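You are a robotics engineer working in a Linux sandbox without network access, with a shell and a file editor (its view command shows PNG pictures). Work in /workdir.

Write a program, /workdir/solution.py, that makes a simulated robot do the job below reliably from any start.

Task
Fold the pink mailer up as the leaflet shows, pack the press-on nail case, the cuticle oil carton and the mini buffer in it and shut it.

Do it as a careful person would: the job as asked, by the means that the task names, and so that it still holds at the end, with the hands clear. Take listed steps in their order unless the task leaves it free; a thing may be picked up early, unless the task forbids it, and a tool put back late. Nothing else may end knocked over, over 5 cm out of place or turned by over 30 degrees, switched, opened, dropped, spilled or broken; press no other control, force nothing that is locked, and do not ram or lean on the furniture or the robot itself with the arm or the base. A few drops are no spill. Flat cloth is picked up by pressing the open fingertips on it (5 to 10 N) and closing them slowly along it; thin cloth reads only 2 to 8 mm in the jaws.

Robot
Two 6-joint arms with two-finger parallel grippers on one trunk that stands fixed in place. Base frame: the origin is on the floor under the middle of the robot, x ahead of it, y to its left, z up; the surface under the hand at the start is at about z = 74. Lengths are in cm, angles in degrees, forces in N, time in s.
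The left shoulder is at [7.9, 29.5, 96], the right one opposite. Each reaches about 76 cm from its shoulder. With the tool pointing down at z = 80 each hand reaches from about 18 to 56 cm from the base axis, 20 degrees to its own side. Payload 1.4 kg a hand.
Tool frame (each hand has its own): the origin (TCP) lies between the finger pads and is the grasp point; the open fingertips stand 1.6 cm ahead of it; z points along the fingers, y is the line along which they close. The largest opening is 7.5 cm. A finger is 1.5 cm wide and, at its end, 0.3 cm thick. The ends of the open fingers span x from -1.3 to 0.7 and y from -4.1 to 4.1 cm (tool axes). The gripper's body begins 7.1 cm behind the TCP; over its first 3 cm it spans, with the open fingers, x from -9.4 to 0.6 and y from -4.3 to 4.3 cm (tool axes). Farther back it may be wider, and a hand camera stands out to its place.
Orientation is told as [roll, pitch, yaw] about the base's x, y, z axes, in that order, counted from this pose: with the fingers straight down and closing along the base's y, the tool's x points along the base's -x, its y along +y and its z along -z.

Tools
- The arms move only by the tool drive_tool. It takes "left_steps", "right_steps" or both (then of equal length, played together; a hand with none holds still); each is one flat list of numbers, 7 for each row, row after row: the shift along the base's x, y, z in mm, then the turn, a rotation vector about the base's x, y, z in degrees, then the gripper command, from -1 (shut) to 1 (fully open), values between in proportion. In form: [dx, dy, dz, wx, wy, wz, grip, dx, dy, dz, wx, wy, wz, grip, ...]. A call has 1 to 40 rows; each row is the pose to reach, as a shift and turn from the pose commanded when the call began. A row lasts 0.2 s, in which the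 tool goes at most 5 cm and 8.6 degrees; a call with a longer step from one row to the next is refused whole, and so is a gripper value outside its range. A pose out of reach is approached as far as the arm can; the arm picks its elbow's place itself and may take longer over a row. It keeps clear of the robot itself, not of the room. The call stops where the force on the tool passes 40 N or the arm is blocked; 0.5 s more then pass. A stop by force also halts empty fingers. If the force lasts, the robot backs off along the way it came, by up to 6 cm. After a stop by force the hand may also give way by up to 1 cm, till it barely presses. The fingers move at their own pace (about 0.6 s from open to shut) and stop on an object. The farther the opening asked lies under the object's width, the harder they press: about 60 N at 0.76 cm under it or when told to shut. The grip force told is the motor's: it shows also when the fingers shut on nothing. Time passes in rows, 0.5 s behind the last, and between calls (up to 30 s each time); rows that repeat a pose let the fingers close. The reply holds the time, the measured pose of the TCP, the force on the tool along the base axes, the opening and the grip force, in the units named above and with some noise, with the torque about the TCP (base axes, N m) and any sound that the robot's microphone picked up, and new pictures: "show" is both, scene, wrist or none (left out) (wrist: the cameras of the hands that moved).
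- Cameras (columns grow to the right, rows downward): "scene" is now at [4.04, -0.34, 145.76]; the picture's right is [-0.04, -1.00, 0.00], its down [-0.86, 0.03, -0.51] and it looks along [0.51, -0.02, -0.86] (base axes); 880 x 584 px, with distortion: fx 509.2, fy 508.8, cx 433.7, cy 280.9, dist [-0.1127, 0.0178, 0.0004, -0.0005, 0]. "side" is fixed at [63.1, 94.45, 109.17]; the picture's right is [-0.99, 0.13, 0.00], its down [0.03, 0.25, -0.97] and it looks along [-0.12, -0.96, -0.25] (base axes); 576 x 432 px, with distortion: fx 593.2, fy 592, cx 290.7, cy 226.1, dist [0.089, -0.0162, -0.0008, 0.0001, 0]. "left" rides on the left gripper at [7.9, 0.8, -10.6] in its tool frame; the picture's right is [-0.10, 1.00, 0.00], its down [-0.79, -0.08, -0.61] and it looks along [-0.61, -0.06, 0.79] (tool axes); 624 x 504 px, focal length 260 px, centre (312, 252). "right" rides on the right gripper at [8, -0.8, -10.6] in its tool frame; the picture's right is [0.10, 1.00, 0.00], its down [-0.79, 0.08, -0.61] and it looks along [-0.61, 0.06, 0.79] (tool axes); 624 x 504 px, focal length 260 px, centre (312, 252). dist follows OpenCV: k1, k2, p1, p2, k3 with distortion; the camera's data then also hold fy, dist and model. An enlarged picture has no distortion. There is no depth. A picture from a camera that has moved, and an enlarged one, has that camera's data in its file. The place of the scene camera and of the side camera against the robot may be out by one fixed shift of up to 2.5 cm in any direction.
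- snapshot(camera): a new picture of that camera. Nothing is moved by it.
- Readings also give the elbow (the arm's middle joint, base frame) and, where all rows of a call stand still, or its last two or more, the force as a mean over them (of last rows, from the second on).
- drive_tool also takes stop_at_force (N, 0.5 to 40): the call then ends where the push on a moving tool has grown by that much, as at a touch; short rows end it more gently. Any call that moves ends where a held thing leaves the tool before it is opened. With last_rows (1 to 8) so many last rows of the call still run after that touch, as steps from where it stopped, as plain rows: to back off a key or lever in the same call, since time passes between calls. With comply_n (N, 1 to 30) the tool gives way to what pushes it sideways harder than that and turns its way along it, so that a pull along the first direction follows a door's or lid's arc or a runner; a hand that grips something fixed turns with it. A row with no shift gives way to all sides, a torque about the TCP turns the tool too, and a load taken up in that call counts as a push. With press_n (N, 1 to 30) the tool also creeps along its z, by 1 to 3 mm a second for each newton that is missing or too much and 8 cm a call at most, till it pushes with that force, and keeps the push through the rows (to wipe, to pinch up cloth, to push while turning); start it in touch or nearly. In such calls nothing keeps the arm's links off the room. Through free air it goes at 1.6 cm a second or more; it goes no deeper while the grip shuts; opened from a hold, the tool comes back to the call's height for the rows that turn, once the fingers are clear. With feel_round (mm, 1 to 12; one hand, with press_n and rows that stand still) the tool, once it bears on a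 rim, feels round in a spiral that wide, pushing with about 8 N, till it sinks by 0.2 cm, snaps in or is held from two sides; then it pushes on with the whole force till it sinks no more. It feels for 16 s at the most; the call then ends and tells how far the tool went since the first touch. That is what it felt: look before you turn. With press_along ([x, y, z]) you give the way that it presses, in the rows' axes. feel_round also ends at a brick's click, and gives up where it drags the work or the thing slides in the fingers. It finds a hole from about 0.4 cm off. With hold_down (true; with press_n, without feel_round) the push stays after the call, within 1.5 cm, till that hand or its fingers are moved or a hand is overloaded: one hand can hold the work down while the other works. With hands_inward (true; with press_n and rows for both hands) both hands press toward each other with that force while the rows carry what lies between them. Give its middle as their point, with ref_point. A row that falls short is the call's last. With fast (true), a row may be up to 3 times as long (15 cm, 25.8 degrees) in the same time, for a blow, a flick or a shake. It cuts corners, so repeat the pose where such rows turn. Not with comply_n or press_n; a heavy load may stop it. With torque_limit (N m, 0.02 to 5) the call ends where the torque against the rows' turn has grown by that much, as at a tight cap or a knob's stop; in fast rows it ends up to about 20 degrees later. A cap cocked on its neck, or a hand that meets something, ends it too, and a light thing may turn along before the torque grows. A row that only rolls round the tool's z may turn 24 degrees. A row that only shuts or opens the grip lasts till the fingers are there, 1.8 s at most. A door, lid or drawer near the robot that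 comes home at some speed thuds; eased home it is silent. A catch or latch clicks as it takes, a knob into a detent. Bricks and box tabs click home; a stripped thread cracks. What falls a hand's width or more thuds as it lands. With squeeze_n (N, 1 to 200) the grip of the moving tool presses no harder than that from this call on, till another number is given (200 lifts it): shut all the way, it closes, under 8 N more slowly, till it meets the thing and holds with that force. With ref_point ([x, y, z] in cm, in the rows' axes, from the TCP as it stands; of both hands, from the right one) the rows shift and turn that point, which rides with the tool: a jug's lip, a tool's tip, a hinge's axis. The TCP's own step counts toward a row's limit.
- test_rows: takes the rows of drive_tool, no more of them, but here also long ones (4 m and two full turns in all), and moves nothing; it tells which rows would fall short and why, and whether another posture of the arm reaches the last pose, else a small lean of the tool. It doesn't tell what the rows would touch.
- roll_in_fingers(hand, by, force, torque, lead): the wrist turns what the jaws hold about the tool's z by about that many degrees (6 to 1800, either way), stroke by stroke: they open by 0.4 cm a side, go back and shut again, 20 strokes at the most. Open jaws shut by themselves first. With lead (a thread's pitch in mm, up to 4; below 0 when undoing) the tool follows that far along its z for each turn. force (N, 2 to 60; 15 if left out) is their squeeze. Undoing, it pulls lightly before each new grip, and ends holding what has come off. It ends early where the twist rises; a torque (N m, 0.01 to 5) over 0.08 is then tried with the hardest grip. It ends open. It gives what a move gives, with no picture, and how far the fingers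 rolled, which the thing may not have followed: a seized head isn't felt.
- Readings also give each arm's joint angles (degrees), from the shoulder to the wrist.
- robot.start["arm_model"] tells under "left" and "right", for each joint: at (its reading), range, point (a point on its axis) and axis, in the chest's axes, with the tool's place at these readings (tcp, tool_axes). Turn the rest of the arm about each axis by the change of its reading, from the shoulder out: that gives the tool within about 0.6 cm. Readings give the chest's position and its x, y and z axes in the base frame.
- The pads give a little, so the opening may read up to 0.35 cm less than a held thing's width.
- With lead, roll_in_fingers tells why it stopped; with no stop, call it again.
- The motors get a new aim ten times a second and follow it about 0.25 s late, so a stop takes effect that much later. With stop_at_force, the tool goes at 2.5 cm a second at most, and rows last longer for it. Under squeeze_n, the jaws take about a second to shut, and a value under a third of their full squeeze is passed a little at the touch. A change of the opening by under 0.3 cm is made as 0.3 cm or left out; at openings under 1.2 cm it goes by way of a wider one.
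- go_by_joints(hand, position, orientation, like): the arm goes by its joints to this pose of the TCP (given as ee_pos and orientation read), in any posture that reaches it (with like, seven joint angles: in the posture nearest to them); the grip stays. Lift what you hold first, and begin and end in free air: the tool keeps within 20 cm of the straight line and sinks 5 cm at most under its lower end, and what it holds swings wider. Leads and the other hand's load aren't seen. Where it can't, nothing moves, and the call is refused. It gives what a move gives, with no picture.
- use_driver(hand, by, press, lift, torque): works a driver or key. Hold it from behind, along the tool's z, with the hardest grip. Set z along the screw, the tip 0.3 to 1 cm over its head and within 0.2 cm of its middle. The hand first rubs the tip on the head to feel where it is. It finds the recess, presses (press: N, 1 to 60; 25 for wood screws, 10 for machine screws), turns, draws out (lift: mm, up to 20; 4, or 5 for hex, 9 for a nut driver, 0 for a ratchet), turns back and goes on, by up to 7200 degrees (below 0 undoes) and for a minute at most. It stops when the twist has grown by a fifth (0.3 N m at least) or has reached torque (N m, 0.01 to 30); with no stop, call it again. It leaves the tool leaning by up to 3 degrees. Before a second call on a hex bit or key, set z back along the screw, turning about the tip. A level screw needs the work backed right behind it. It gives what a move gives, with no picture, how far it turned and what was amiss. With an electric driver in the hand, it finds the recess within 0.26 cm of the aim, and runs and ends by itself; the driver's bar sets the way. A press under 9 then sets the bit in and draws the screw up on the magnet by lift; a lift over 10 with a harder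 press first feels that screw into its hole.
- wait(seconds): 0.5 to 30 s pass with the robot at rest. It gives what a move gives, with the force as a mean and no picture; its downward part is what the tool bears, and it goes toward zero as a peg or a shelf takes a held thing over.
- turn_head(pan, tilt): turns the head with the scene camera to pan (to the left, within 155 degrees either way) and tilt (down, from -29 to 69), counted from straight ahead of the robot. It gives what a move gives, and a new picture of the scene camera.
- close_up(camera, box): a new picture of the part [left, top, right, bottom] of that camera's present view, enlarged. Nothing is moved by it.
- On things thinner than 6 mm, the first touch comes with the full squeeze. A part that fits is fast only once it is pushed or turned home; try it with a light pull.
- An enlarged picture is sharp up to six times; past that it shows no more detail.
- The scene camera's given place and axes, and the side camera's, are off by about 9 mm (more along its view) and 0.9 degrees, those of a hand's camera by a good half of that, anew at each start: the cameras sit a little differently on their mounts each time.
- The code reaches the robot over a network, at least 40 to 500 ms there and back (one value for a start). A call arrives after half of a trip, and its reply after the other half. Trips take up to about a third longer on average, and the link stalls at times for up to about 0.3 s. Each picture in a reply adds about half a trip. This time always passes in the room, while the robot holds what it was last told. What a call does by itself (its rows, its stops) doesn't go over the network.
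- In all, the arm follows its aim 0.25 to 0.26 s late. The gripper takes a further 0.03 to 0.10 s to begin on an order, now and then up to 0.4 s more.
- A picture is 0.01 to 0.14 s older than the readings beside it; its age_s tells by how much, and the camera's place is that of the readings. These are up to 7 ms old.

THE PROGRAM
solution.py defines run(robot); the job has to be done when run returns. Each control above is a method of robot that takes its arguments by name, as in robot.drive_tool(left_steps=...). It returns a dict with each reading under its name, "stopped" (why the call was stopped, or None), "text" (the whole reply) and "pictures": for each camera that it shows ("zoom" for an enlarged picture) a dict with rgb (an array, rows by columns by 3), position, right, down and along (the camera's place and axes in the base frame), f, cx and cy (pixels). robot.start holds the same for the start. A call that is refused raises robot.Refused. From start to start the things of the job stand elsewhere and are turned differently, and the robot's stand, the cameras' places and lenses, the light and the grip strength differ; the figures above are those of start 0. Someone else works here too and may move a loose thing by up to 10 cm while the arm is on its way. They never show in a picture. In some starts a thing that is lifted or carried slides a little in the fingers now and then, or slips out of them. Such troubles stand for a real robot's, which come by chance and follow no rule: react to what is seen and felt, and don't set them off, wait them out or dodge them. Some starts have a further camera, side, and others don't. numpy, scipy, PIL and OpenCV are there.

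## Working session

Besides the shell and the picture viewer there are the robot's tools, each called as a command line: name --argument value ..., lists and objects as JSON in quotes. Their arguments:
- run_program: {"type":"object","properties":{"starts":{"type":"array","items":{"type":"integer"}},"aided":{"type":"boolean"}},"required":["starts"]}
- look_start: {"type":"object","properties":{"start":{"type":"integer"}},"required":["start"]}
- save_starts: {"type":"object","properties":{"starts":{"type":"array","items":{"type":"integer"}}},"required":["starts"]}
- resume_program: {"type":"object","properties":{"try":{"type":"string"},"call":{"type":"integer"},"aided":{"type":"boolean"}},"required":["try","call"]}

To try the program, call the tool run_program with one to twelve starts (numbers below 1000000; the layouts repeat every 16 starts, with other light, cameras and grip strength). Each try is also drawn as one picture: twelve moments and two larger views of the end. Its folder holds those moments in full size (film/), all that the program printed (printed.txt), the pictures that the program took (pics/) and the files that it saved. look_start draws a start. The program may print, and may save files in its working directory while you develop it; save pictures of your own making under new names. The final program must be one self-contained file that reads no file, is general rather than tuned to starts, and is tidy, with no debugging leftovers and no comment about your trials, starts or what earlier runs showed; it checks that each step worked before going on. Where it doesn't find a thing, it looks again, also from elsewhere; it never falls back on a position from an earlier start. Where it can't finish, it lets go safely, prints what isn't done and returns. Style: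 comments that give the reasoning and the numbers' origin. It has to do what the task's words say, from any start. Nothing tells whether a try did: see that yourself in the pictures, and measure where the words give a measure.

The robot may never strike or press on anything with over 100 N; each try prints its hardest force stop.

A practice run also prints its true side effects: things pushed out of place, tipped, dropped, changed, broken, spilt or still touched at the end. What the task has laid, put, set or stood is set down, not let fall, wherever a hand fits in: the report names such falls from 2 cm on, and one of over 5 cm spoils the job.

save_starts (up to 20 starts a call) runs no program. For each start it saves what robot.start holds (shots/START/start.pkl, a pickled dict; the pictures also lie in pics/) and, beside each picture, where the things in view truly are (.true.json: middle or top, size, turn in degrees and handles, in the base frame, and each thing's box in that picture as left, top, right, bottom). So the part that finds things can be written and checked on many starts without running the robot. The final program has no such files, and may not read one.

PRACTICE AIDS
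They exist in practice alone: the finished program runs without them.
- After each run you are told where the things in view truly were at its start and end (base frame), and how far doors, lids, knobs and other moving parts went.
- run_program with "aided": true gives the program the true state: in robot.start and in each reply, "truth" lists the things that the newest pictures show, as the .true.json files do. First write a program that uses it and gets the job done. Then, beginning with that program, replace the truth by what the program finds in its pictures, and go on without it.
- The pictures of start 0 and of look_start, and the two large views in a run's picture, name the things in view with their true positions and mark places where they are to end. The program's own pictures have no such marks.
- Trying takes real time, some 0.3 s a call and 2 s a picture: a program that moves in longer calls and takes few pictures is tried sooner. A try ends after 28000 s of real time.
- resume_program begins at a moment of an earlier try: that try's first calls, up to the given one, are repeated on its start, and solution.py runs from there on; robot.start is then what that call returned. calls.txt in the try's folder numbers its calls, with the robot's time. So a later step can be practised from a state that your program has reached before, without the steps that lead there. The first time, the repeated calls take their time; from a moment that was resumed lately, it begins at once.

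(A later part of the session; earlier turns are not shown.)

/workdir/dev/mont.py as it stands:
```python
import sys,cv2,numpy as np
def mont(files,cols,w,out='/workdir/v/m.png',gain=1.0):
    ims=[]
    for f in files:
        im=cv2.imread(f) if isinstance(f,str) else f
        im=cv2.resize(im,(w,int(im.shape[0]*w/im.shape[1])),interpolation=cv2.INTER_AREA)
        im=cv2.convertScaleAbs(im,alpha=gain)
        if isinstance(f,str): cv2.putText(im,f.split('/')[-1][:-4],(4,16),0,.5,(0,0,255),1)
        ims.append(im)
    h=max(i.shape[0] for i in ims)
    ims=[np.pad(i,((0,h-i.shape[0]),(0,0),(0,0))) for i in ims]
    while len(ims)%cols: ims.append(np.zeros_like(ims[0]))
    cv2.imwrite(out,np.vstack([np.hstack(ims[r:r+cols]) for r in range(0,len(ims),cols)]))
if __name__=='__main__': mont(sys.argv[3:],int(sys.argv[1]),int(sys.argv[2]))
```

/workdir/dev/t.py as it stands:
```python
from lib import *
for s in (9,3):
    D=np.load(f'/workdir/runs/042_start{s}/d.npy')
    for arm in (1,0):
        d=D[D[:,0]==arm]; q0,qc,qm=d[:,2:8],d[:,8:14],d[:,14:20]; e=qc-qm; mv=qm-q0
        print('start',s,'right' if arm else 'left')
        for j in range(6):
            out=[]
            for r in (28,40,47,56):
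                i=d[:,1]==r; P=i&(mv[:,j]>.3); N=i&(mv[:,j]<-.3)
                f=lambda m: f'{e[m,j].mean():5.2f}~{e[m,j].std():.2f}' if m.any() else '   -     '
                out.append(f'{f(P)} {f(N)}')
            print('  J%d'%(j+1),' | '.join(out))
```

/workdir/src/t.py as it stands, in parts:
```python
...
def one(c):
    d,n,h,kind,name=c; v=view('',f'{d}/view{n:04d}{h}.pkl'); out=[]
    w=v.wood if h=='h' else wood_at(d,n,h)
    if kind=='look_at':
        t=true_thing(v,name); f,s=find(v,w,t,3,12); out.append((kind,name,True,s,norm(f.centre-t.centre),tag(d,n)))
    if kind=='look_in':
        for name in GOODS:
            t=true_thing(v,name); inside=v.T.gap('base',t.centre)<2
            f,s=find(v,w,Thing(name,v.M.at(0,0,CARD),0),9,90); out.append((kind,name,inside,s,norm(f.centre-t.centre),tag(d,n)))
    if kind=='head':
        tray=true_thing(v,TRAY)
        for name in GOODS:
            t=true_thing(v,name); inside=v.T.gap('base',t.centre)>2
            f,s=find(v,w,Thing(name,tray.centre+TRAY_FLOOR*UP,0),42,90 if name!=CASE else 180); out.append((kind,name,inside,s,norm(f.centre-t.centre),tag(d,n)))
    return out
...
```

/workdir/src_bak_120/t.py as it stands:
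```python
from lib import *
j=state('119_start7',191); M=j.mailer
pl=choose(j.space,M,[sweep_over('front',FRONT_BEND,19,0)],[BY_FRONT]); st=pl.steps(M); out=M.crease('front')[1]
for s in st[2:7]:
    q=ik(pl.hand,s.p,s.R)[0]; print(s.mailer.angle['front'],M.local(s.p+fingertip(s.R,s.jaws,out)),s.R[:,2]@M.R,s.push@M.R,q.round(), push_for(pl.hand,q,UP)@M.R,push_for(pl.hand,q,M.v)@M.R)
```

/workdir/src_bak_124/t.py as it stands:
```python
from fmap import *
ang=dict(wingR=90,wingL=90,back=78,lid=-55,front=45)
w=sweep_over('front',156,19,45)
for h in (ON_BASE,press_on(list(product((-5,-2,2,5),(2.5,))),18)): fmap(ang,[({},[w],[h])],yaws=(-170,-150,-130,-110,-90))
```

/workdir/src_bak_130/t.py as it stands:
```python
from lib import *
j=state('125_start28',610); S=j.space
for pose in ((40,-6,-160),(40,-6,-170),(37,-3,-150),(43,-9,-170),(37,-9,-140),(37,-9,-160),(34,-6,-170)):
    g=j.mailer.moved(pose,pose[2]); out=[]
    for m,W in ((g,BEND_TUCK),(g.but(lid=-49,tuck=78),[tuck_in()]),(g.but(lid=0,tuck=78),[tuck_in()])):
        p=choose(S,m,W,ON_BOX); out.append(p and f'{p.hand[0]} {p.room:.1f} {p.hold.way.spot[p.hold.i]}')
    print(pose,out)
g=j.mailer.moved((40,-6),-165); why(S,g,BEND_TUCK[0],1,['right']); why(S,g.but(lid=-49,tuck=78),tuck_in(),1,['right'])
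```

```bash
cd /workdir/src; cat g_plan.py
```

```text
# ---------------------------------------------------------------- planning

ROOMY = 2.5                                      # more clearance than this is no better
CHEST = vec(-50, -50, 78.5), vec(17.1, 50, 86.4)  # the plate under the arms, and the centimetre round it that the robot guards
TRUNK = vec(-50, -7, 0), vec(8.5, 7, 80)          # the column under it
PARKED = {name: fk(name, vec(-25, 0, 75, 68, 90, 0)) for name in HANDS}  # high at the sides, out of the head's view
# A hand is steered by its fingertips, so a gap counts for more there than at the wrist. They may touch what they work on.
WORTH = np.r_[np.interp(BALLS[:, 2], (-8, 1.6), (1, 3)), np.ones(9)]
BULK = np.flatnonzero(np.r_[(BALLS[:, 3] > 1) | (BALLS[:, 2] > 1), np.ones(9)])  # the balls that can meet the other arm
AT_WORK = np.r_[np.where(BALLS[:, 2] > -3, 9, 0), np.zeros(9)]
PINCHING = np.where(np.arange(len(WORTH)) < FINGER_BALLS, 9, 0)


def ball_gaps(X, r, Y, s):
    """The least gap between each set of balls X[i] and the balls Y."""
    squares = dot(X, X)[..., None] + dot(Y, Y) - 2 * X @ Y.T
    return (np.sqrt(np.maximum(squares, 0)) - s - r[:, None]).min((-1, -2))


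def worry(room):
    """The cost of a clearance. Added up, these costs keep one narrow place from excusing another."""
    return 3 * np.exp(-np.clip(room, -9, 9) / 1.5)


def brace(steps):
    """A hand that presses the mailer down also pushes against half of the other's level push, or it would be dragged along."""
    return -0.5 * np.reshape([step.push + 0 * step.p for step in steps[2:]], (-1, 3)).mean(0) * (1, 1, 0)


class Space:
    """Where an arm may be: inside its limits, and clear of robot, table, mailer and whatever else stands there."""

    def __init__(self):
        self.table, self.things, self.loads, self.cramped = None, {}, {}, []
        self.bias = {name: np.zeros(6) for name in HANDS}

    def commanded(self, hand, P, R, push):
        """The joint angles that the robot is asked for. It is these that it keeps in range and clear of itself."""
        q = ik(hand, P, R)[0] - self.bias[hand]
        return q + give(hand, q, push + 0 * P)

    def bulk(self, hand, P, R, jaws, push):
        X, r, _ = body(hand, *fk(hand, self.commanded(hand, P, R, push)), jaws)
        return np.float32(X[:, BULK]), np.float32(r[BULK])

    def reach(self, hand, P, R, push=ZERO):
        """The room to the joints' limits, 5 degrees to the centimetre."""
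        room = (ik(hand, P, R, self.bias[hand])[1] - 3) / 5
        if push.any():
            q = self.commanded(hand, P, R, 1.2 * push)
            room = np.minimum(room, np.minimum(q - RANGES[:, 0], RANGES[:, 1] - q).min(-1) / 5 + 1.5)
        return room

    def gap(self, X, mailer, way=None):
        """How far points are from the table, the mailer and the low things. Panels that lie flat are part of the table."""
        gaps = {name: mailer.gap(name, X) for name in PANELS if mailer.outline(name)[:, 2].max() > TABLE + 0.7}
        gaps.update({name: thing.gap(X) for name, thing in self.things.items()}, table=X[..., 2] - TABLE)
        return np.min([gap + (way.allowance(name) if way else 0) for name, gap in gaps.items()], 0)

    def room(self, hand, P, R, jaws, mailer, way=None, other=None):
        """The clearance of poses in cm. A hand that only passes by is less well steered, but needs no joint travel in reserve."""
        (X, r, _), reach = body(hand, P, R, jaws), self.reach(hand, P, R)
        near, far = self.gap(X, mailer, way), np.minimum(box_gap(X, *CHEST), self.table.gap(X))
        room = np.minimum(np.minimum((near - r) * (WORTH if way else 1), far - r).min(-1), reach if way else 3 * reach + 0.9)
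        if hand in self.loads:
            room = np.minimum(room, 1.5 * self.gap(P[:, None] + self.loads[hand] @ np.swapaxes(R, -1, -2), mailer).min(-1))
        return room if other is None else np.minimum(room, ball_gaps(X, r, *other) - 1)

    def rate(self, hand, steps, way, other=None):
        """The least clearance along the steps for each of the choices that they hold."""
        room = np.minimum(np.min([self.reach(hand, step.p, step.R, step.push) for step in steps], 0), ROOMY)
        for step in steps:
            i = np.flatnonzero(room > -0.5)
            room[i] = np.minimum(room[i], self.room(hand, step.p[i], step.R[i], step.jaws, step.mailer, way, other))
            if step.push.any():
                X, r = self.bulk(hand, step.p[i], step.R[i], step.jaws, (1.2 * step.push + 0 * step.p)[i])
                room[i] = np.minimum(room[i], (box_gap(X, *CHEST) - r).min(-1) - 0.3)
        return room

    def route(self, hand, start, goal, jaws, mailer, other):
        """Poses that lead from one pose to another through free air, and their least clearance."""
        def lifted(pose, rise, back):
            p, R = pose
            return [(p + rise * k * (UP * (1 - back) - R[:, 2] * back), R) for k in (.25, .5, .75, 1)]
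        lifts = [(0, 0), (4, 0), (4, 1), (9, 0), (9, 1)]
        vias = list(product((0, 6, 13, 22), (0, 0.35, 0.75), (0, 22)))
        parked, best = ik(hand, *PARKED[hand])[0], None
        for first, last, (rise, inward, swing) in sorted(product(lifts, lifts, vias), key=lambda c: c[0][0] + c[1][0] + c[2] @ vec(1, 25, 0.5)):
            up, down = lifted(start, *first), lifted(goal, *last)[::-1]
            a, b = ik(hand, *up[-1])[0], ik(hand, *down[0])[0]
            p, R = fk(hand, (a + b) / 2 * (1 - inward) + parked * inward + swing * np.eye(6)[0])
            via, k = ik(hand, p + rise * UP, R)[0], np.linspace(0, 1, 4 + 3 * int(np.abs(b - a).max() / 7 + rise / 2 + 10 * inward))[:, None]
            # The way is checked at three times as many poses as are driven to, or a finger might skip through card.
            across = list(zip(*fk(hand, a + (b - a) * k + 4 * k * (1 - k) * (via - (a + b) / 2))))
            P, R = map(np.array, zip(start, *up, *across, *down, goal))
            room = self.room(hand, P, R, jaws, mailer, None, other)
            # The ends are as close to things as the work needs; from there the clearance has to grow.
            wanted = np.min([np.full(len(P), 2.0)] + [room[i] + 0.3 * norm(P - P[i]) for i in (0, -1)], 0)
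            lack = (wanted - room).max() + max(0.0, min(room[0], 0) - room.min())
            if best is None or lack < best[0] - 0.1:
                best = lack, [*up, *across[::3], *down, goal], room.min() - min(room[0], 0)
            if best[0] < 0.25:
                break
        return best[1:]


def turns(out, leans, tilts, twists):
    """Tool axes in the mailer's frame, and a cost: leaning toward out and along the crease, closing along out."""
    out = vec(*out, 0)
    lean, tilt, twist = vec(list(product(leans, tilts, twists))).T
    along = np.cross(UP, out)
    R = spin(np.outer(lean, along)) @ spin(np.outer(tilt, out)) @ spin(np.outer(twist, UP)) @ axes(-UP, along)
    return R, np.abs(lean - leans[0]) / 80 + np.abs(tilt) / 80 + np.abs(wrap(twist, 180)) / 200


def leaning(leans, headings=8, rolls=12):
    """Tool axes that lean by these angles in every direction and are rolled every way, and their leans."""
    lean, heading, roll = vec([c for c in product(leans, np.arange(headings) * 360 / headings, np.arange(rolls) * 360 / rolls)
                               if c[0] or not c[1]]).T
    return spin(arm_plane(heading)[0] * lean[:, None]) @ spin(np.outer(roll, UP)) @ axes(-UP, vec(1, 0, 0)), lean


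class Way:
    """A piece of work and the ways to do it. steps(mailer, turn, spot) gives its poses, for one choice or for many.

    held_for is the number of steps that need the other hand's hold, and after is a way that the same hand takes first.
    """

    def __init__(self, steps, turned, spots, touching=(), pinched=None, cost=0.0, held_for=None, after=None):
        self.steps, self.touching, self.pinched, self.held_for, self.after = steps, touching, pinched, held_for, after
        self.turn, self.cost = np.repeat(turned[0], len(spots), 0), np.add.outer(turned[1], cost + np.zeros(len(spots))).ravel()
        self.spot = np.tile(vec(spots), (len(turned[0]), 1))

    def allowance(self, name):
        return PINCHING if name == self.pinched else AT_WORK * (name in self.touching)


class Plan:
    """One way, the hand that takes it, and the other hand's hold."""

    def __init__(self, way, i, hand, hold, room, score):
        self.way, self.i, self.hand, self.hold, self.room, self.score = way, i, hand, hold, room, score

    def steps(self, mailer):
        return list(self.way.steps(mailer, self.way.turn[self.i], self.way.spot[self.i]))


def alone(space, mailer, way, hand, other=None, like=None):
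    """The best way for one hand beside the balls of the other arm, with the tool turned much like a given one."""
    steps = list(way.steps(mailer, way.turn, way.spot))
    room = space.rate(hand, steps, way, other)
    score = -worry(room) - way.cost - (0 if like is None else norm(rotvec(steps[0].R @ like.T)) / 60)
    i = np.argmax(np.where(room > 0, score, room - 99))
    return Plan(way, i, hand, None, room[i], score[i])


def hold_options(space, mailer, holds, hand, states, held):
    """The holds that have room in all these states of the mailer, cheapest first: cost, room, way, number, pose, jaws and push."""
    options = []
    for hold in holds:
        if hold.after and alone(space, mailer, hold.after, hand).room < 0.5:
            continue
        first, second, *_, last = hold.steps(mailer, hold.turn, hold.spot)
        room = space.rate(hand, [first, second] + [last._replace(mailer=state) for state in states], hold)
        cost = hold.cost + worry(room) - 0.8 * (np.arange(len(room)) == held.i if held and held.way is hold and held.hand == hand else 0)
        options += [(cost[j], room[j], hold, j, last.p[j], last.R[j], last.jaws, last.push) for j in np.flatnonzero(room > -0.5)]
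    return sorted(options, key=lambda option: option[0])[:400]


def choose(space, mailer, ways, holds, held=None):
    """The best pair of a way to work and a hold for the other hand. held is a hold that a hand has already."""
    best = None

    def beats(cost):
        return -cost > (best.score + 0.03 if best else -99)
    for way, hand in product(ways, HANDS):
        steps = list(way.steps(mailer, way.turn, way.spot))
        room = space.rate(hand, steps, way)
        cost, steps = way.cost + worry(room), steps[:way.held_for]
        order = [i for i in np.argsort(cost) if room[i] > -0.5 and beats(cost[i])]
        # The cheapest choices are much alike, and may all be in the holder's way.
        order = order[:15] + order[15:215:1 + len(order[15:215]) // 45]
        if order and not holds:
            best = Plan(way, order[0], hand, None, room[order[0]], -cost[order[0]])
        options = order and hold_options(space, mailer, holds, OTHER[hand], [steps[k].mailer for k in (0, len(steps) // 2, -1)], held)
        if not options:
            continue
        costs, rooms, kinds, numbers, P, R, jaws, pushes = map(np.array, zip(*options))
        # The arms have to stay apart both as they are and as they are commanded.
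        holder = [space.bulk(OTHER[hand], P, R, jaws, led * (pushes + brace(steps) * (pushes[:, 2:] < -15))) for led in (0, 1)]
        for i in order:
            j = np.flatnonzero(beats(costs + cost[i] + worry(4)))
            if len(j):
                *poses, push = map(np.array, zip(*[(step.p[i], step.R[i], step.jaws, (step.push + 0 * step.p)[i]) for step in steps]))
                gaps = np.min([ball_gaps(Y[j], r, space.bulk(hand, *poses, led * push)[0].reshape(-1, 3), np.tile(r, len(steps))) - 1.2 - 0.8 * led
                               for led, (Y, r) in enumerate(holder)], 0)
                total = cost[i] + costs[j] + worry(np.minimum(gaps - 1, 4))
                k = np.argmin(total)
                if beats(total[k]):
                    hold = Plan(kinds[j[k]], numbers[j[k]], OTHER[hand], None, rooms[j[k]], 0)
                    best = Plan(way, i, hand, hold, min(room[i], hold.room, gaps[k]), -total[k])
    return best
```

```bash
cd /workdir/src; grep -n "^def \|^[A-Z_]* = " h_ways.py | tr '\n' ';' | cut -c1-2600; echo; sed -n '/^def pick_and_put/,/^def look_in/p' h_ways.py; sed -n '/^def look_in/,/^$/p' h_ways.py;  sed -n '/^def handles/,$p' h_ways.py
```

```text
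3:SWEEP_JAWS = 3.5;4:ROCK = 16;5:LOOP = 2.3;9:ROLL = ((6, 7, 3), (26, 18, 7), (48, 30, 10), (72, 43, 12), (88, 58, 13), (89, 86, 13), (90, 99, 27), (90, 99, 52));10:SLANTS = (0, -15, 15, -30, 30, -45, 45);11:GRIP_OF_TABLE = 0.65  # friction of card on the table, from the force while dragging;13:EDGE = {'front': [(u, -12.2) for u in (-3.5, 3.5)],;18:def press_on(spots, force=22, path=(), tray=None, jaws=0, cost=0.0, after=None):;36:def rock_back():;48:def flip_up(name, force):;65:def bearing(mailer, name, spot, R, depth, jaws):;76:def sweep_over(name, bend, length, rest, cost=0.0, rocked=False):;108:def roll_over(side):;153:def swing_in(name):;185:def pinch(mailer, name, turn, spot):;191:def in_plane(out, slants):;198:def take_wall(name, spots, path=()):;218:def take_ear(side):;233:def carry(name, out, slants, spots, goals, askew=0):;250:def press_top(side, u, force, v=0, leans=(0, -15, 15, -30, 30)):;263:def astride(state, name, turn, spot, jaws, depth, gap=0.0, steep=0.0, push=(0, 0)):;274:def lay_over(mailer, name, turn, spot):;280:def refold(name):;290:def tuck_in(depth=HEM):;314:def press_lid():;324:def z_fold(bend, wing, lid):;342:def pick_and_put(thing, goals=()):;367:def look_in():;377:HANDLES = {'wingR': [(10.6, 18.5)], 'wingL': [(-10.6, 18.5)], 'front': [(u, -8.6) for u in (-6.5, -4, 4, 6.5)]};378:ON_LID = {side: press_on(list(product(s * vec(-5, -1, 3), (10, 15, 19)))) for side, s in SIGN.items()};379:BY_BACK = press_on(list(product((0, 2, 4, 6), (-2,))));382:ON_BASE = press_on(list(product((-5, -2, 0, 2, 5), (2.5,))), cost=(0.7, 0.2, 0, 0.2, 0.7));383:RIGHTING = press_on(list(product((-4, 0, 4), (0, 1.5))), 7);384:AT_SIDE = take_wall('outerL', [(-12.6, v) for v in (-2, 0, 2)]);385:AT_FRONT = take_wall('front', HANDLES['front']);386:ON_BOX = [AT_FRONT] + [press_top(side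, 9.4, 13, -4.3, (0, -20, 20, -31, 31, -42, 42)) for side in SIGN];387:AT_EAR = take_ear('R');388:Z_FOLDS = [z_fold(140, wing, lid) for wing in (94, 80) for lid in (24, 38)];389:EASE_WING = {name: [carry(name, PANELS[name][2], SLANTS, HANDLES[name], [], -8)] for name in ('wingR', 'wingL')};391:BEND_TUCK = [carry('tuck', (0, 1), SLANTS, [(u, 25.6) for u in (-4, 0, 4)], [{'lid': -92, 'tuck': 154}, {'lid': -25, 'tuck': 82}], askew);397:def apart(pose, other):;403:def handles(mailer):;466:def best_stand(space, mailer, home, works, inertia=0.5):;487:def plan_slide(space, mailer, goal):;

def pick_and_put(thing, goals=()):
    """Goods are taken by their long sides and set down at one of the goals, each a place and a turn in the mailer."""
    width, wide = thing.size[1], min(WIDE, thing.size[1] + 2.8)

    def steps(mailer, turn, spot):
        def pose(centre, Q, lean, jaws):
            R = Q @ spin(lean[..., None] * vec(1, 0, 0)) @ turn
            return centre + (0.25 + np.abs(R[..., 2:, 1]) * jaws / 2) * UP + corner_drop(R) - TIP * R[..., 2], R
        p, R = pose(thing.centre, thing.R, spot[..., 0], wide)
        yield Step(p + 7 * UP, R, wide, ZERO, mailer)
        yield Step(p + 2.5 * UP, R, wide, ZERO, mailer)
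        yield Step(p, R, wide, ZERO, mailer)
        yield Step(*pose(thing.centre, thing.R, spot[..., 0], width), width, ZERO, mailer)
        if goals:
            p, R = pose(mailer.on('base', spot[..., 2:4], CARD / 2), mailer.R @ spin(spot[..., 4:] * UP), spot[..., 1], width)
            yield Step(p + 7.7 * UP, R, width, ZERO, mailer)
            yield Step(p + 3 * UP, R, width + 0.9, ZERO, mailer)
            yield Step(p, R, width + 0.9, ZERO, mailer)
    # Jaws that lean across the thing still have to meet both its sides: open, one may be 1.3 cm higher than the other.
    most = atan2(1.3, wide)
    spots = vec([(a, b, *goal) for a, b, goal in product((0, -most, most), (0, -16, 16), goals or [()])])
    cost = np.abs(spots[:, 0]) / most * 0.7 + np.abs(spots[:, 1]) / 50
    return Way(steps, turns((0, 1), (0,), (0, -15, 15, -30, 30), (0, 180)), spots, ('table', *SIZES), cost=cost)


def look_in():
def look_in():
    """A hand's camera looks steeply down into the mailer."""
    def steps(mailer, turn, spot):
        R = mailer.R @ turn
        yield Step(mailer.on('base', spot, 24) + 8 * R[..., 0] * (1, 1, 0) - R @ CAMERA, R, WIDE, ZERO, mailer)
    R, lean = leaning((0, 15, 30))
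    aimed = R[:, 2] @ unit(-CAMERA) < -cos(43)
    return Way(steps, (R[aimed], lean[aimed] / 40), [(0, 0)])

def handles(mailer):
    """The panels by which the mailer can be slid and turned."""
    return ['front'] if mailer.angle['front'] > 55 else [name for name in ('wingR', 'wingL') if mailer.angle[name] > 55]


class Slides:
    """The poses within the hands' reach to which the mailer can be slid without touching anything, and the ways there."""

    GRID = np.stack(np.meshgrid(np.arange(22, 56, 1.5), np.arange(-33, 13, 1.5), np.arange(-200, -44, 5), indexing='ij'), -1)
    POSES, NODES = GRID.reshape(-1, 3), np.arange(GRID.size // 3).reshape(GRID.shape[:3])

    def __init__(self, space, mailer):
        self.mailer, self.first = mailer, self.node(mailer.pose)
        self.room = self.clearances(space).ravel()
        a = self.NODES[1:-1, 1:-1, 1:-1].ravel()
        a, b = np.repeat(a, 27), (a[:, None] + self.NODES[:3, :3, :3].ravel() - self.NODES[1, 1, 1]).ravel()
        free = np.minimum(self.room[a], self.room[b]) > min(0.3, self.room[self.first] - 0.1)
        a, b = a[free], b[free]
        cost = apart(self.POSES[a], self.POSES[b]) * (1 + 2 * (worry(self.room[a]) + worry(self.room[b])) ** 2)
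        self.before = csgraph.dijkstra(csr_matrix((cost, (a, b)), (len(self.room),) * 2), False, self.first, True)[1]

    def clearances(self, space):
        """Flat card passes under the robot's chest, and raised card over the tray. The base may jut over the table's edge."""
        table, X = space.table, self.mailer.local(self.mailer.rims())
        ground, things = table.map.points(), [thing for thing in space.things.values() if self.mailer.gap('base', thing.centre) > 1]
        maps = np.stack([np.min([table.free, box_gap(ground, *TRUNK)] + [thing.gap(ground) for thing in things], 0),
                         np.minimum(table.free, ground[..., 0] - CHEST[1][0]), table.inside + 4.5])
        kinds = [X[X[:, 2] < 4], X[X[:, 2] > 3], self.mailer.local(self.mailer.outline('base'))]
        places = np.pad(self.GRID[:, :, :1, :2], ((0, 0), (0, 0), (0, 0), (0, 1)))
        return np.stack([np.min([table.map.read(image, places + points @ rot(UP, yaw).T).min(-1) for image, points in zip(maps, kinds) if len(points)], 0)
                         for yaw in self.GRID[0, 0, :, 2]], -1)

    def node(self, pose):
        return np.argmin(apart(pose, self.POSES))

    def state(self, pose):
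        return self.mailer.moved(pose, pose[2])

    def stands(self, home):
        nodes = self.NODES[::2, ::2, ::2].ravel()
        poses = self.POSES[nodes[(self.before[nodes] >= 0) & (self.room[nodes] > 1)]]
        return map(self.state, poses[np.argsort(apart(home, poses))[:90]])

    def path(self, goal):
        nodes = [np.argmin(apart(goal.pose, self.POSES) + 99 * (self.before < 0))]
        while self.before[nodes[0]] >= 0:
            nodes.insert(0, self.before[nodes[0]])
        poses = self.POSES[nodes]
        poses[1:-1] = (poses[:-2] + 2 * poses[1:-1] + poses[2:]) / 4
        return [self.mailer, *map(self.state, poses[:0:-2][::-1])]

    def looped(self, path):
        """Pressed card turns with the fingers only while it slides, by 2 degrees to the centimetre. Loops make up the distance."""
        poses = np.unwrap([state.pose for state in path], axis=0, period=360)
        loops = round((abs(poses[-1, 2] - poses[0, 2]) / 2 - norm(poses[-1, :2] - poses[0, :2])) / (2 * np.pi * LOOP) + 0.4)
        if loops < 1:
            return path
        k = np.linspace(0, 1, 10 * loops + 1)
        line = np.transpose([np.interp(k, np.linspace(0, 1, len(path)), column) for column in poses.T])
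        ways = [line + LOOP * (arm_plane(phase + 360 * loops * k)[0] - arm_plane(phase + 0 * k)[0]) for phase in range(0, 360, 45)]
        return [*map(self.state, min(ways, key=lambda way: sum(worry(self.room[self.node(pose)]) for pose in way)))]


def best_stand(space, mailer, home, works, inertia=0.5):
    """A score and a pose near home with room for all works, or else for the first ones.

    A work is the angles that it starts from, its ways and its holds.
    """
    def score(state, bonus, floor):
        bonus, room = bonus - 0.035 * apart(home, state.pose) - sum(max(0, 1 - apart(pose, state.pose) / 4) for pose in space.cramped), enough
        for k, (angles, ways, holds) in enumerate(hardest_first):
            if room + bonus > floor:
                plan = choose(space, state.but(**angles), ways, holds)
                room = min(room, plan.room if plan else -2)
                if room + bonus <= floor:
                    hardest_first.insert(0, hardest_first.pop(k))
        return room + bonus - 5 * (room < 0.2)
    hardest_first, enough = list(works), 1.3
    best = score(mailer, inertia, -np.inf), mailer
    for state in Slides(space, mailer).stands(home) if best[0] < enough else ():
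        best = max(best, (score(state, 0, best[0]), state), key=lambda pair: pair[0])
    return best if best[0] > -2 or len(works) == 1 else best_stand(space, mailer, home, works[:(len(works) + 1) // 2], inertia)


def plan_slide(space, mailer, goal):
    """The grip that slides the mailer to a goal, or as far toward it as one grip reaches. A handle is better than friction."""
    slides, spots = Slides(space, mailer), list(product((-5, 0, 5), (-3, 3, 9)[:2 + (mailer.angle['back'] < 7)]))
    path, (force, jaws) = slides.path(goal), (19, WIDE) if abs(wrap(goal.yaw - mailer.yaw)) > 5 else (12, 0)
    for by_handle, share in product((True, False), (1, 0.75, 0.5, 0.3)):
        part = path[:1 + int(np.ceil(share * (len(path) - 1)))]
        ways = ([take_wall(name, HANDLES[name], part) for name in handles(mailer)] if by_handle
                else [press_on(spots, force, slides.looped(part) if share > 0.3 else part, jaws=jaws)])
        plan = choose(space, mailer, ways, [])
        if plan and plan.room > 0.4:
            return plan
    raise Failed('no hand can slide the mailer to where there is room')
```

```bash
cd /workdir/src; sed -i 's/        tray=true_thing(v,TRAY)/        tray=Thing(TRAY,vec(52,12,TABLE),0)/' t.py; time python3 t.py
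```

```text
503
look_at tray 31 low: 0.41@59:518 0.43@31:589 0.45@47:588 0.45@63:524 0.46@16:492 0.46@42:591 0.46@28:601 med 0.52 
    false 0 missed []
look_at case 54 low: 0.34@18:411 0.36@18:413 0.36@49:537 0.37@34:478 0.37@49:535 0.37@30:427 0.38@39:462 med 0.63 
    false 0 missed []
look_at carton 64 low: 0.09@39:491 0.09@48:638 0.11@48:615 0.12@49:564 0.13@32:624 0.22@16:590 0.25@28:547 med 0.79 
    false 0 missed []
look_at buffer 58 low: 0.76@32:670 0.78@34:539 0.79@32:672 0.80@18:472 0.81@34:537 0.81@18:470 0.82@39:523 med 0.85 
    false 0 missed []
look_in case 75 low: 0.40@45:647 0.40@45:619 0.41@45:588 0.47@48:607 0.53@28:539 0.54@32:616 0.55@44:662 med 0.67 
    false 5 0.43@27:615! 0.23@56:527 0.21@48:697! 0.19@56:562 0.18@56:571 missed ['27:615', '48:697']
look_in carton 52 low: 0.19@34:557 0.19@51:574 0.21@34:530 0.21@51:601 0.27@42:664 0.29@42:692 0.31@58:625 med 0.39 
    false 28 0.43@16:701! 0.22@58:594 0.21@47:630 0.21@44:591 0.21@63:566 0.21@25:499 missed ['16:701']
look_in buffer 25 low: 0.63@32:691 0.79@45:647 0.79@52:610 0.80@59:663 0.81@47:713 0.83@30:505 0.84@25:569 med 0.86 
    false 55 0.25@32:616 0.25@31:662 0.25@45:588 0.25@32:647 0.25@31:631 0.25@44:591 missed []
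head case 134 low: 0.43@35:587 0.45@31:598 0.45@31:604 0.46@31:584 0.47@38:445 0.47@59:512 0.49@44:545 med 0.59 
    false 4 0.20@56:566! 0.18@56:493! 0.18@56:534! 0.17@56:521! missed ['56:566', '56:493', '56:534', '56:521']
head carton 137 low: 0.32@34:534 0.39@42:704 0.39@42:668 0.41@39:518 0.43@45:623 0.43@18:467 0.48@63:601 med 0.73 
    false 1 0.26@52:573 missed []
head buffer 138 low: 0.39@56:521 0.39@56:534 0.39@56:566 0.40@56:493 0.51@16:584 0.52@16:607 0.53@25:473 med 0.74 
    false 0 missed []
real	0m28.742s
user	0m52.028s
sys	0m3.744s
```

```bash
cd /workdir/src; ./lg 134_start60 455 700 | cut -c1-220; sed -n '/def side_wall/,/def refold_wing/p' j_fold.py
```

```text
460 measure l 0.8 back~48/46 lid~-56/-49 fearR~104/92 bearL~92/92 {back=46 bearL=92}
== 460 roll the side walls in 2346s
460 PLAN roll_over 1.5 l| r
465 look r 0.5 fearR~104/92 bearR~93/91 {lid=-53}
469 grip bearR 0.2
473 measure l 0.8 fearR~98/91 fearL~94/90 bearL~94/92 {back=88 bearR=95 yaw=-104}
481-492 follow outerL 87/90 topL 57/42 innerL 13/9 [1.6 2.8 4.3] {back=76 bearR=106 outerL=90 topL=42 innerL=9 x=38.6 y=-9.7 yaw=-93}
495 measure l 0.6 bearR~97/106 outerL~89/90 innerL~29/9 {back=85}
>> 499 left the arm would meet the other arm; short by 0.4 cm and 0.0 degrees)
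495-501 follow outerL 90/89 topL 99/96 innerL 52/65 [7.2 4.3 1.6] {bearL=89 topL=96 innerL=65}
>> 502 left the arm would meet the other arm; short by 0.7 cm and 1.0 degrees)
Trying to roll the side walls in: the left hand fell short: the arm would meet the other arm.
>> 504 stopped in row 4 (left hand): the held thing left the tool; the commanded pose is now the measured one
>> 516 right the arm would meet the other arm; short by 1.3 cm and 0.0 degrees)
521 stock front~86/86 back~67/61 fearL~96/89 bearL~95/88 outerL~52/51 innerL~47/37 {back=61 lid=-57 bearR=91 outerL=51 topL=56 innerL=37 x=45.6 y=-7.9
== 521 roll the side walls in 2560s
521 PLAN roll_over 1.5 l| r
523 look r 0.1 bearR~92/91 fearL~96/89 
525 grip bearR 0.2
529 measure l 0.2 fearL~99/89 bearL~94/88 {back=85 bearR=93 yaw=-102}
531-534 follow outerL 90/73 [-4.9 -6.9 -0.8] {back=74 bearR=99 outerL=73 topL=-3 innerL=97 y=-8.7 yaw=-98 TILT 2}
537 measure l 0.6 bearR~89/99 fearL~102/89 outerL~68/73 topL~51/-2 innerL~49/97 {back=83 TILT 2}
537-542 follow topL 99/18 innerL 42/97 [-2 -3.4 8.2] {bearL=92 outerL=68 topL=18}
>> 555 stopped in row 3 (left hand): the held thing left the tool; the commanded pose is now the measured one
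>> 558 stopped in row 4 (left hand): the held thing left the tool; the commanded pose is now the measured one
565 stock base~16/0 front~86/85 back~59/59 fearL~99/86 outerL~36/53 topL~40/16 innerL~40/48 {front=85 back=59 bearR=91 fearL=86 bearL=85 outerL=53 top
565 PLAN press_on 2.5 r [0 0] z[0 0 -1] x[-0 -1 0]
567 look r 0.6 base~16/0 fearL~98/86 topL~40/13 {outerL=40 topL=13 TILT 17}
574 stock front~85/85 back~66/59 lid~-64/-58 outerL~33/40 topL~83/13 innerL~83/46 {x=44.8}
== 574 roll the side walls in 2792s
574 PLAN roll_over 1.5 l| r
576 look r 0.2 bearR~91/91 outerL~33/40 topL~83/13 innerL~83/46 
580 grip bearR 0.2
584 measure l 0.0 back~90/81 fearL~89/86 bearL~85/85 outerL~33/41 topL~83/14 innerL~83/47 {back=81 bearR=95 TILT 3}
Trying to roll the side walls in: the left hand does not see the mailer where it was.
600 stock front~85/85 back~69/62 outerL~41/42 topL~32/14 innerL~33/47 {back=62 bearR=91}
== 600 roll the side walls in 2888s
600 PLAN roll_over 1.5 l| r
602 look r 0.2 bearR~92/91 topL~32/14 innerL~33/47 
604 grip bearR 0.2
608 measure l 0.3 fearL~90/86 bearL~86/85 topL~31/14 innerL~32/47 {back=85 x=45.5}
610-615 follow outerL 87/72 topL 57/35 innerL 13/65 [-4.8 -8.1 -0.7] {back=74 bearR=95 outerL=72 topL=35 innerL=65}
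618 measure l 0.1 outerL~67/70 topL~53/36 innerL~52/67 {back=83 outerL=70 innerL=67}
618-622 follow outerL 89/86 topL 91/24 innerL 18/90 [-2.3 -9 17] {back=86 fearL=89 bearL=115 outerL=86 topL=24 innerL=90 x=46.2}
645 stock front~84/84 back~70/62 lid~-64/-58 outerL~48/52 topL~51/21 innerL~49/73 {back=62 bearR=91 bearL=89 outerL=52 topL=21 innerL=73}
== 645 roll the side walls in 3062s
645 PLAN roll_over 1.5 l| r
647 look r 0.2 lid~-64/-58 bearR~93/91 topL~51/21 innerL~50/73 
649 grip bearR 0.2
653 measure l 0.6 back~90/83 lid~-65/-58 bearR~99/93 fearL~93/88 bearL~88/89 topL~48/21 innerL~47/73 {back=83 x=47.0 yaw=-103}
655-658 follow outerL 90/90 [-3.9 -10.2 0.4] {back=75 bearR=98 bearL=92 outerL=90 topL=29 innerL=83 yaw=-99 TILT 2}
661 measure l 0.3 back~90/82 outerL~90/89 {back=82 TILT 1}
661-664 follow topL 99/42 innerL 50/106 [0.2 0.7 3.9] {bearR=94 bearL=89 outerL=88 topL=42 innerL=106 x=47.7 yaw=-103}
687 stock front~82/82 back~70/74 lid~-65/-59 outerL~48/72 topL~52/28 innerL~50/80 {front=82 back=74 bearR=91 bearL=87 outerL=72 topL=28 innerL=80 y=-6
== 687 roll the side walls in 3225s
687 PLAN roll_over 1.5 l| r
689 look r 0.1 lid~-65/-59 bearR~93/91 outerL~47/72 topL~52/28 innerL~49/80 {back=62}
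692 grip bearR 0.2
696 measure l 0.4 fearL~94/88 bearL~90/87 topL~48/22 innerL~48/73 {back=85 bearR=96 outerL=52 topL=22 innerL=73}
698-701 follow outerL 90/74 [-5.4 -8.5 0.4] {back=73 bearR=101 outerL=74 topL=-6 innerL=109 y=-6.9 yaw=-99 TILT 1}
    def side_wall(self, side, holds):
        plan, ears = self.check_ears(side, holds), ('fear' + side, 'bear' + side)
        # Once the other side has locked the walls, an ear that stands out over the flap can't give way to it.
        for ear in ears if self.mailer.stands('L') and self.mailer.angle['outer' + side] < 20 else ():
            if self.mailer.angle[ear] < 81:
                self.swing(ear, holds)
                plan = self.check_ears(side, holds)
        if min(self.mailer.angle[ear] for ear in ears) < 60:
            raise Failed('an ear is not turned in')
        rig, hand, (outer, top, inner) = self.rig, self.hands[plan.hand], wall_creases(side)
        inward, by_ear = -SIGN[side] * self.mailer.u, plan.hold.way is AT_EAR
        start, steps = self.mailer, plan.steps(self.mailer)
        rig.move(hand.name, steps[:2], stride=1.2)
        if start.angle[outer] < 10:
            self.tilt_for(plan, side)
        half = next(k for k, step in enumerate(steps) if k > 1 and step.mailer.angle[outer] > 87)
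        if half > 2:
            if by_ear and start.angle[ears[1]] < 95:
                # The flap would jam under an ear that stands out over it, unless that ear's end is lifted.
                self.lean_back(77)
            reached = rig.follow(hand.name, steps[2:half + 1], 2, finger=-inward if steps[2].jaws else inward)
            self.mailer = self.mailer.but(**{name: reached.angle[name] for name in (outer, top, inner)})
            if by_ear:
                # Even a degree past upright, the back wall's corner would stand under the side wall's top.
                self.lean_back(UPRIGHT_BACK)
            # The wrist has turned far, and its error with it.
            self.measure(hand.name, **{outer: 24, inner: 24})
            if self.mailer.angle[outer] < 60:
                raise Failed('the outer wall did not rise')
            steps = plan.steps(start.moved(self.mailer.centre, self.mailer.yaw))
        rig.follow(hand.name, steps[half:-1], 2, 3, inward)
        rig.move(hand.name, steps[-1:], stride=0.5)
        p, R = hand.pose
        rig.go(hand.name, p - (hand.opening - 3 * CARD) / 2 * inward, R, 0, -4 * UP, rest=5)
        if hand.opening > 2 * CARD:
            self.mailer = self.mailer.but(**dict.fromkeys(wall_creases(side), 90))
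        self.seat_tabs(hand)

    def seat_tabs(self, hand):
        """The full squeeze takes the tabs past their slots. They find them as it eases and the fingers slide down."""
        rig, clicks, (p, R) = self.rig, self.rig.clicks, hand.pose
        for again in (False, True):
            with suppress(Failed):
                if again:
                    # The fingers may have stood on the base, or the grip may not have eased.
                    rig.go(hand.name, jaws=1.8, squeeze_n=200, rest=2)
                    rig.go(hand.name, p + 0.5 * UP, R)
                    rig.go(hand.name, jaws=0, rest=4)
                    p, R = hand.pose
                for squeeze in (10, 6, 3.5, 2):
                    rig.go(hand.name, p, R, push=-(15 - squeeze / 2) * UP, squeeze_n=squeeze, stride=1, rest=2)
            rig.go(hand.name, *hand.pose, push=-4 * UP)
            if rig.clicks > clicks:
                break
        rig.go(hand.name, jaws=2.8, squeeze_n=200, rest=2)
        rig.go(hand.name, hand.aim[0] - 8 * R[:, 2])

    def squeeze_wall(self, side):
        plan = self.prepare([take_wall('outer' + side, [(SIGN[side] * 11.9, v) for v in (-2, 2)])], [])
        self.look(plan.hand)
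        self.grip(plan, 'outer' + side)
        self.seat_tabs(self.hands[plan.hand])

    def press_tabs(self, side, u, force):
        plan = self.prepare([press_top(side, u, force)], [])
        hand = self.hands[plan.hand]
        self.look(hand.name)
        steps = plan.steps(self.mailer)
        self.rig.move(hand.name, steps[1:2])
        self.rig.settle(hand.name, steps[1], within=0.12, tries=3)
        self.touch_down(hand.name, Step(), steps[2]._replace(p=hand.aim[0] - UP, R=None))
        self.rig.move(hand.name, steps[1::-1])

    def twist(self, ways, **rests):
        """Bend a flap of the lid by pinching it and turning the wrist. rests are the angles that this should leave."""
        plan = self.prepare(ways, ON_BOX)
        rig, hand, name = self.rig, plan.hand, plan.way.pinched
        self.look(hand, **{'lid': 8, name: 8})
        steps = self.grip(plan, name)
        for step in steps[1:-1]:
            rig.move(hand, [step], stride=1.2)
        self.mailer = self.mailer.but(**rests)
        rig.go(hand, jaws=4.5, rest=2)
        rig.move(hand, steps[-1:])
        self.measure(hand, **{'lid': 12, name: 15})

    def hem(self, way, name):
        """Get the jaws astride a fold of the lid."""
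        plan = self.prepare([way], ON_BOX)
        rig, hand = self.rig, plan.hand
        self.look(hand, **{'lid': 6, name: 6})
        steps = plan.steps(self.mailer)
        rig.move(hand, steps[:2])
        rig.settle(hand, steps[1])
        rig.follow(hand, steps[1:5], pace=1.5, most=3)
        return plan, steps

    def refold_wing(self, name):
```

```bash
cd /workdir/src; sed -n '/^def roll_over/,/^def swing_in/p' h_ways.py; sed -n '/    def move/,/    def settle/p' c_rig.py; R=../runs/134_start60; python3 /workdir/dev/mont.py 3 560 $R/fit0495.jpg $R/fit0529.jpg $R/fit0537.jpg $R/fit0495h.jpg $R/fit0529h.jpg $R/fit0537h.jpg; ./tt2 134_start60 495 543 | cut -c1-150
```

```text
def roll_over(side):
    """The inner finger carries a side flap up and over; the outer one comes down behind the outer wall and backs it."""
    outer, top, inner = creases = wall_creases(side)

    def poses(mailer, turn, spot):
        out, rest = mailer.crease(outer)[1], vec([mailer.angle[name] for name in creases])
        # It ends off the middle, so that the finger's heel is clear of the walls.
        aside, sprung = 2 * turn[..., 1, :1] * (0, 1), rest[1] + rest[2] > 85

        def turned(lean):
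            return rot(np.cross(UP, out), lean) @ mailer.R @ turn

        def backing(state, R, jaws, height, push):
            tip = state.on(outer, (SIGN[side] * (9.82 + height), 0) + aside, -CARD / 2)
            return Step(tip - fingertip(R, jaws, out), R, jaws, push, state)
        # A wall that has sprung open again is first set upright by the outer finger, while the inner one stays over its flap.
        if sprung:
            for wall in np.linspace(rest[0], 86, 4):
                state, R, jaws = mailer.but(**{outer: wall}), turned(np.clip(90 - wall, 38, 60)), np.interp(wall, (74, 86), (WIDE, 4.8))
                p = bearing(state, outer, PANELS[top][1] + aside, R, 1.8, jaws)
                yield Step(p, R, jaws, (wall - rest[0]) / 12 * state.across(outer)[1], state)
            yield backing(mailer.but(**{outer: 90}), turned(12), 4.8, 4.5, -3 * out)
        stages = [stage for stage in ROLL[1:] if sum(stage[1:]) > min(rest[1] + rest[2] + 4, 150)]
        for angles in [np.maximum(ROLL[0], rest)] * (not sprung) + stages:
            state = mailer.but(**dict(zip(creases, np.maximum(angles, (rest[0], 0, 0)))))
            slope, fold = sum(state.angle[name] for name in creases), sum(angles[1:])
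            R, (along, face) = turned(np.interp(slope, (50, 125), (34, 0))), state.across(inner)
            edge = state.on(inner, spot + np.interp(slope, (16, 160), (0, 1)) * aside, -CARD / 2)
            # The finger draws toward the free edge, for a push the other way would bend the inner crease alone.
            depth = np.interp(slope, (16, 50, 160, 240), (2, 2.8, 2.6, 1.6))
            tip = edge - np.where(dot(R[..., 2], face)[..., None] < 0, -depth * R[..., 2] - 0.6 * out, depth * along - 0.15 * out)
            jaws = 0 if slope < 130 else min(WIDE, dot(state.crease(top)[0] - state.on(inner, (SIGN[side] * 21, 0)), out) + np.interp(fold, (100, 150), (3, 0.6)))
            yield Step(tip - fingertip(R, jaws, -out), R, jaws, face * crease_torque(11, fold / 2) / 4.2 * (fold < 120), state)
        # The tabs only reach their slots when the fingers squeeze close to them.
        yield backing(mailer.but(**dict.fromkeys(creases, 90)), turned(0), 2.6, 1.7, -8 * UP)

    def steps(mailer, turn, spot):
        mailer = mailer.but(back=90)
        first, *others = poses(mailer.but(**{'fear' + side: 90, 'bear' + side: 90}), turn, spot)
        gap, above = (2.5, UP) if first.jaws == 0 else (1.1, -first.R[..., 2])
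        start = first.p + gap * mailer.crease(outer)[1]
        yield from [Step(start + rise * above, first.R, first.jaws, ZERO, mailer) for rise in (4, 0)] + [first] + others
    return Way(steps, turns(PANELS[outer][2], (0,), (0, -15, 15, -28, 28), (0, 180)), EDGE[inner], ('table', *creases, 'fear' + side, 'bear' + side))


def swing_in(name):
    def move(self, name, steps, stride=2.5, rest=0, **options):
        hand = self.hands[name]
        rows = self.rows(hand, steps, stride)
        rows += rows[-1:] * rest
        for first in range(0, len(rows) - 1, 40):
            reply = self.drive(name, rows[first:first + 41], **options)
            short = re.search(r'out of reach.*?\(row (\d+): (.*?);', reply['text'])
            if reply['stopped']:
                hand.resume()
                # Card that open jaws lean on counts as held, and the robot stops when it gives way. That is no harm.
                left = re.search(r'row (\d+).*held thing left', reply['stopped'])
                if left and hand.jaws > 0:
                    return self.move(name, steps[rows[first + int(left[1])].step:], stride, rest, **options)
                raise Failed(f"the {name} hand stopped: {reply['stopped']}")
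            if short:
                p, R, _, (hand.joints, hand.heading, hand.push), _ = rows[first + int(short[1]) - 1]
                if 'meet' in short[2]:
                    # Right at the robot's guard the next move might be refused too.
                    away = vec(2, 0, 0) if 'body' in short[2] else vec(0, -2 * MIRROR[name], 0)
                    self.drive(name, [(p, R), (p + away, R, hand.jaws)])
                    hand.joints = hand.joints + ik(name, p + away, R)[0] - ik(name, p, R)[0]
                raise OutOfReach(f'the {name} hand fell short: {short[2]}')

    def drive(self, name, rows, **options):
        """One call, from the pose in the first row through the poses and openings in the others."""
        p0, R0 = rows[0][:2]
        numbers = [float(v) for p, R, jaws, *_ in rows[1:] for v in (*(10 * (p - p0)), *rotvec(R @ R0.T), np.clip(2 * jaws / WIDE - 1, -1, 1))]
        return self.call('drive_tool', **{name + '_steps': numbers}, **options)

    def go(self, name, p=None, R=None, jaws=None, push=ZERO, **options):
        self.move(name, [Step(p, R, jaws, push)], **options)

    def follow(self, name, steps, pace=1.3, most=4.5, finger=ZERO):
        """Work along a path against a load that is only roughly known. Gives the mailer as far as it was bent.

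        The aim gains a pace with each call, but in the direction that the path has where the lagging hand truly is.
        If only one finger works, its side is given, so that the jaws may open or close on the way.
        """
        hand, path = self.hands[name], in_small_steps(steps)
        P = vec([step.p + fingertip(step.R, step.jaws, finger) for step in path])
        along = np.r_[0, np.cumsum(norm(np.diff(P, axis=0)))]
        tangents, i, lag, force, aside = unit(np.gradient(P, axis=0)), 0, 0.0, 0.0, np.zeros(3)
        while along[-1] - along[i] > 0.25 and lag < most and norm(hand.push) < HARDEST - 2 and norm(hand.force) < 29:
            k = min(np.searchsorted(along, along[i] + pace), len(P) - 1)
            soft, ahead = compliance(name, ik(name, path[k].p, path[k].R)[0]), tangents[k]
            # The arm is far stiffer in some directions, so the push that would undo a lag is kept within 30 degrees of the path.
            way = np.linalg.solve(soft, ahead)
            way = ahead + at_most(way / (way @ ahead) - ahead, 0.58)
            push = at_most(path[k].push + force * way + at_most(np.linalg.solve(soft, aside), 8), HARDEST)
            try:
                self.move(name, [path[k]._replace(push=push)], stride=0.7)
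            except OutOfReach:
                lag = most
            tip = hand.pose[0] + fingertip(hand.pose[1], hand.opening, finger)
            i += np.argmin(norm(P[i:k + 25] - tip))
            behind = max(along[k] - along[i], 0.3) if k == len(P) - 1 else along[k] - along[i]
            lag, force, aside = lag + behind, force + behind / (ahead @ soft @ way), aside + 0.6 * (P[i] - tip)
            aside = at_most(aside - tangents[i] * (aside @ tangents[i]), 2.5)
        return path[i].mailer

    def settle(self, name, step, within=0.2, tries=2):
496 l [-10.3 -1 6.4] [0.8 -0.9 -0.1] [-1 -1 -0] p[-0 -0 -4] F[-2 1 8] o7.42
497 l [-8.9 -1.3 5.2] [-0.1 -0.6 -0.5] [-1 0 -0] p[1 -1 -2] F[-0 1 6] o6.34
498 l [-8.6 -1.7 3.1] [-0.1 -0.2 0.2] [-1 0 -0] p[0 -1 -3] F[1 2 5] o4.62
500 l [-9.3 -2.2 1.9] [-1.4 0.1 1.4] [0 1 -1] p[0 -1 -3] F[7 4 2] o3.37
503 l [-9.1 -2 1.6] [-1.8 -0.1 0.4] [-0 2 -1] p[0 -0 -7] F[7 2 7] o2.64
505 l [-9.1 -1.5 1.7] [-0 0 0] [-0 -0 0] F[1 -1 0] o2.61
505 l [-9.1 -1.5 1.7] [-0 0 0] [-0 -0 0] F[1 -1 0] o2.61
506 l [-9.1 -1.5 1.7] [-0 0 0] [0 0 0] F[-0 -0 -0] o2.61
507 l [-9 -1.6 1.7] [-0 0 0] [-0 0 0] F[0 -0 0] o2.61
508 l [-9 -1.6 1.7] [-0.1 0.1 0] [-0 0 0] F[0 -0 0] o3.63
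509 l [-9.5 -3.4 8.2] [0.2 -0.1 0.3] [0 -1 -0] F[-1 2 -3] o3.6
510 l [-10 -3.5 13.9] [0.5 0.1 0.5] [1 -1 -0] F[-0 0 -4] o3.6
511 r [7.4 4.3 3.5] [0.2 -1.5 -0.6] [-4 -1 1] F[1 -0 -4] o0.2
512 r [7.1 6.2 4.6] [0.3 -1.8 -1] [-5 -1 0] F[1 -5 2] o0.2
513 r [6.5 8.6 6] [0.6 -2.3 -1.3] [-5 -0 -0] F[2 -5 2] o0.2
514 r [6.4 8.6 6] [0.7 -2.3 -1.3] [-5 -0 -1] F[-0 -0 0] o3.0
515 r [4.7 6.2 12] [0.6 -3 -1.6] [-6 -1 0] F[1 1 -4] o3.0
517 r [6.1 7.3 13.6] [1.1 -3.3 -2.3] [-6 -2 1] F[-4 4 -0] o3.0
518 l [-55.8 -3.1 37.4] [-0.1 0.1 0.1] [0 0 0] F[1 0 -4] o7.49
519 r [32.9 5.9 39.2] [1.5 -2.9 -1.6] [-6 -1 0] F[-1 1 -2] o7.49
522 r [9 2.5 9.1] [-0.1 -0.5 -0.3] [-2 0 1] F[0 1 3] o2.64
524 r [9.1 3.3 4.1] [-0 -0.1 -0.1] [-0 -0 0] F[-1 -1 2] o2.64
525 r [9 3.5 4.1] [-0 -0.3 -0] [-1 -0 -0] F[-1 1 4] o0.2
526 r [9.1 2 2.6] [-0 0.1 0.1] [0 -0 -0] p[0 0 -10] F[-2 4 10] o0.2
527 l [-13.4 -2.8 8.9] [0.1 0.3 0.1] [0 -0 0] F[-0 -2 3] o7.49
530 l [-11.2 -1.8 6] [0.2 0.3 -0] [0 -0 0] F[-1 -8 2] o7.49
531 r [9.2 3.3 3.2] [-0 -0.5 0.3] [-2 1 -0] p[0 0 -10] F[0 -4 9] o0.2
532 l [-8.4 -1.9 6.2] [0.1 -0 0.6] [0 -1 -1] p[2 -0 1] F[0 7 -3] o7.46
533 l [-6.9 -2.2 5.4] [-0.7 0.2 -0.3] [1 2 -2] p[3 -0 1] F[-5 -7 -1] o6.4
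535 r [9.5 2.8 2.7] [-0.3 -0.6 0.2] [-1 -0 1] p[0 0 -10] F[-2 5 5] o0.2
538 l [-8.9 -2.1 3.8] [0.2 0.2 -0.1] [0 0 0] F[-7 -9 -1] o6.37
539 l [-9.1 -2.1 3.2] [0.5 0.1 -0.7] [0 -1 0] F[1 1 4] o6.34
540 l [-9.3 -2 3] [0.6 0 -0.5] [0 -1 -0] p[-1 1 -2] F[0 1 8] o6.34
541 l [-9.4 -1.9 3] [0.7 -0 -0.4] [0 -1 -0] p[-2 2 -4] F[-2 -3 8] o6.34
543 l [-9 -2.1 2.8] [0.3 0.2 -0.9] [0 -1 0] p[0 0 -8] F[-0 0 16] o6.34
```

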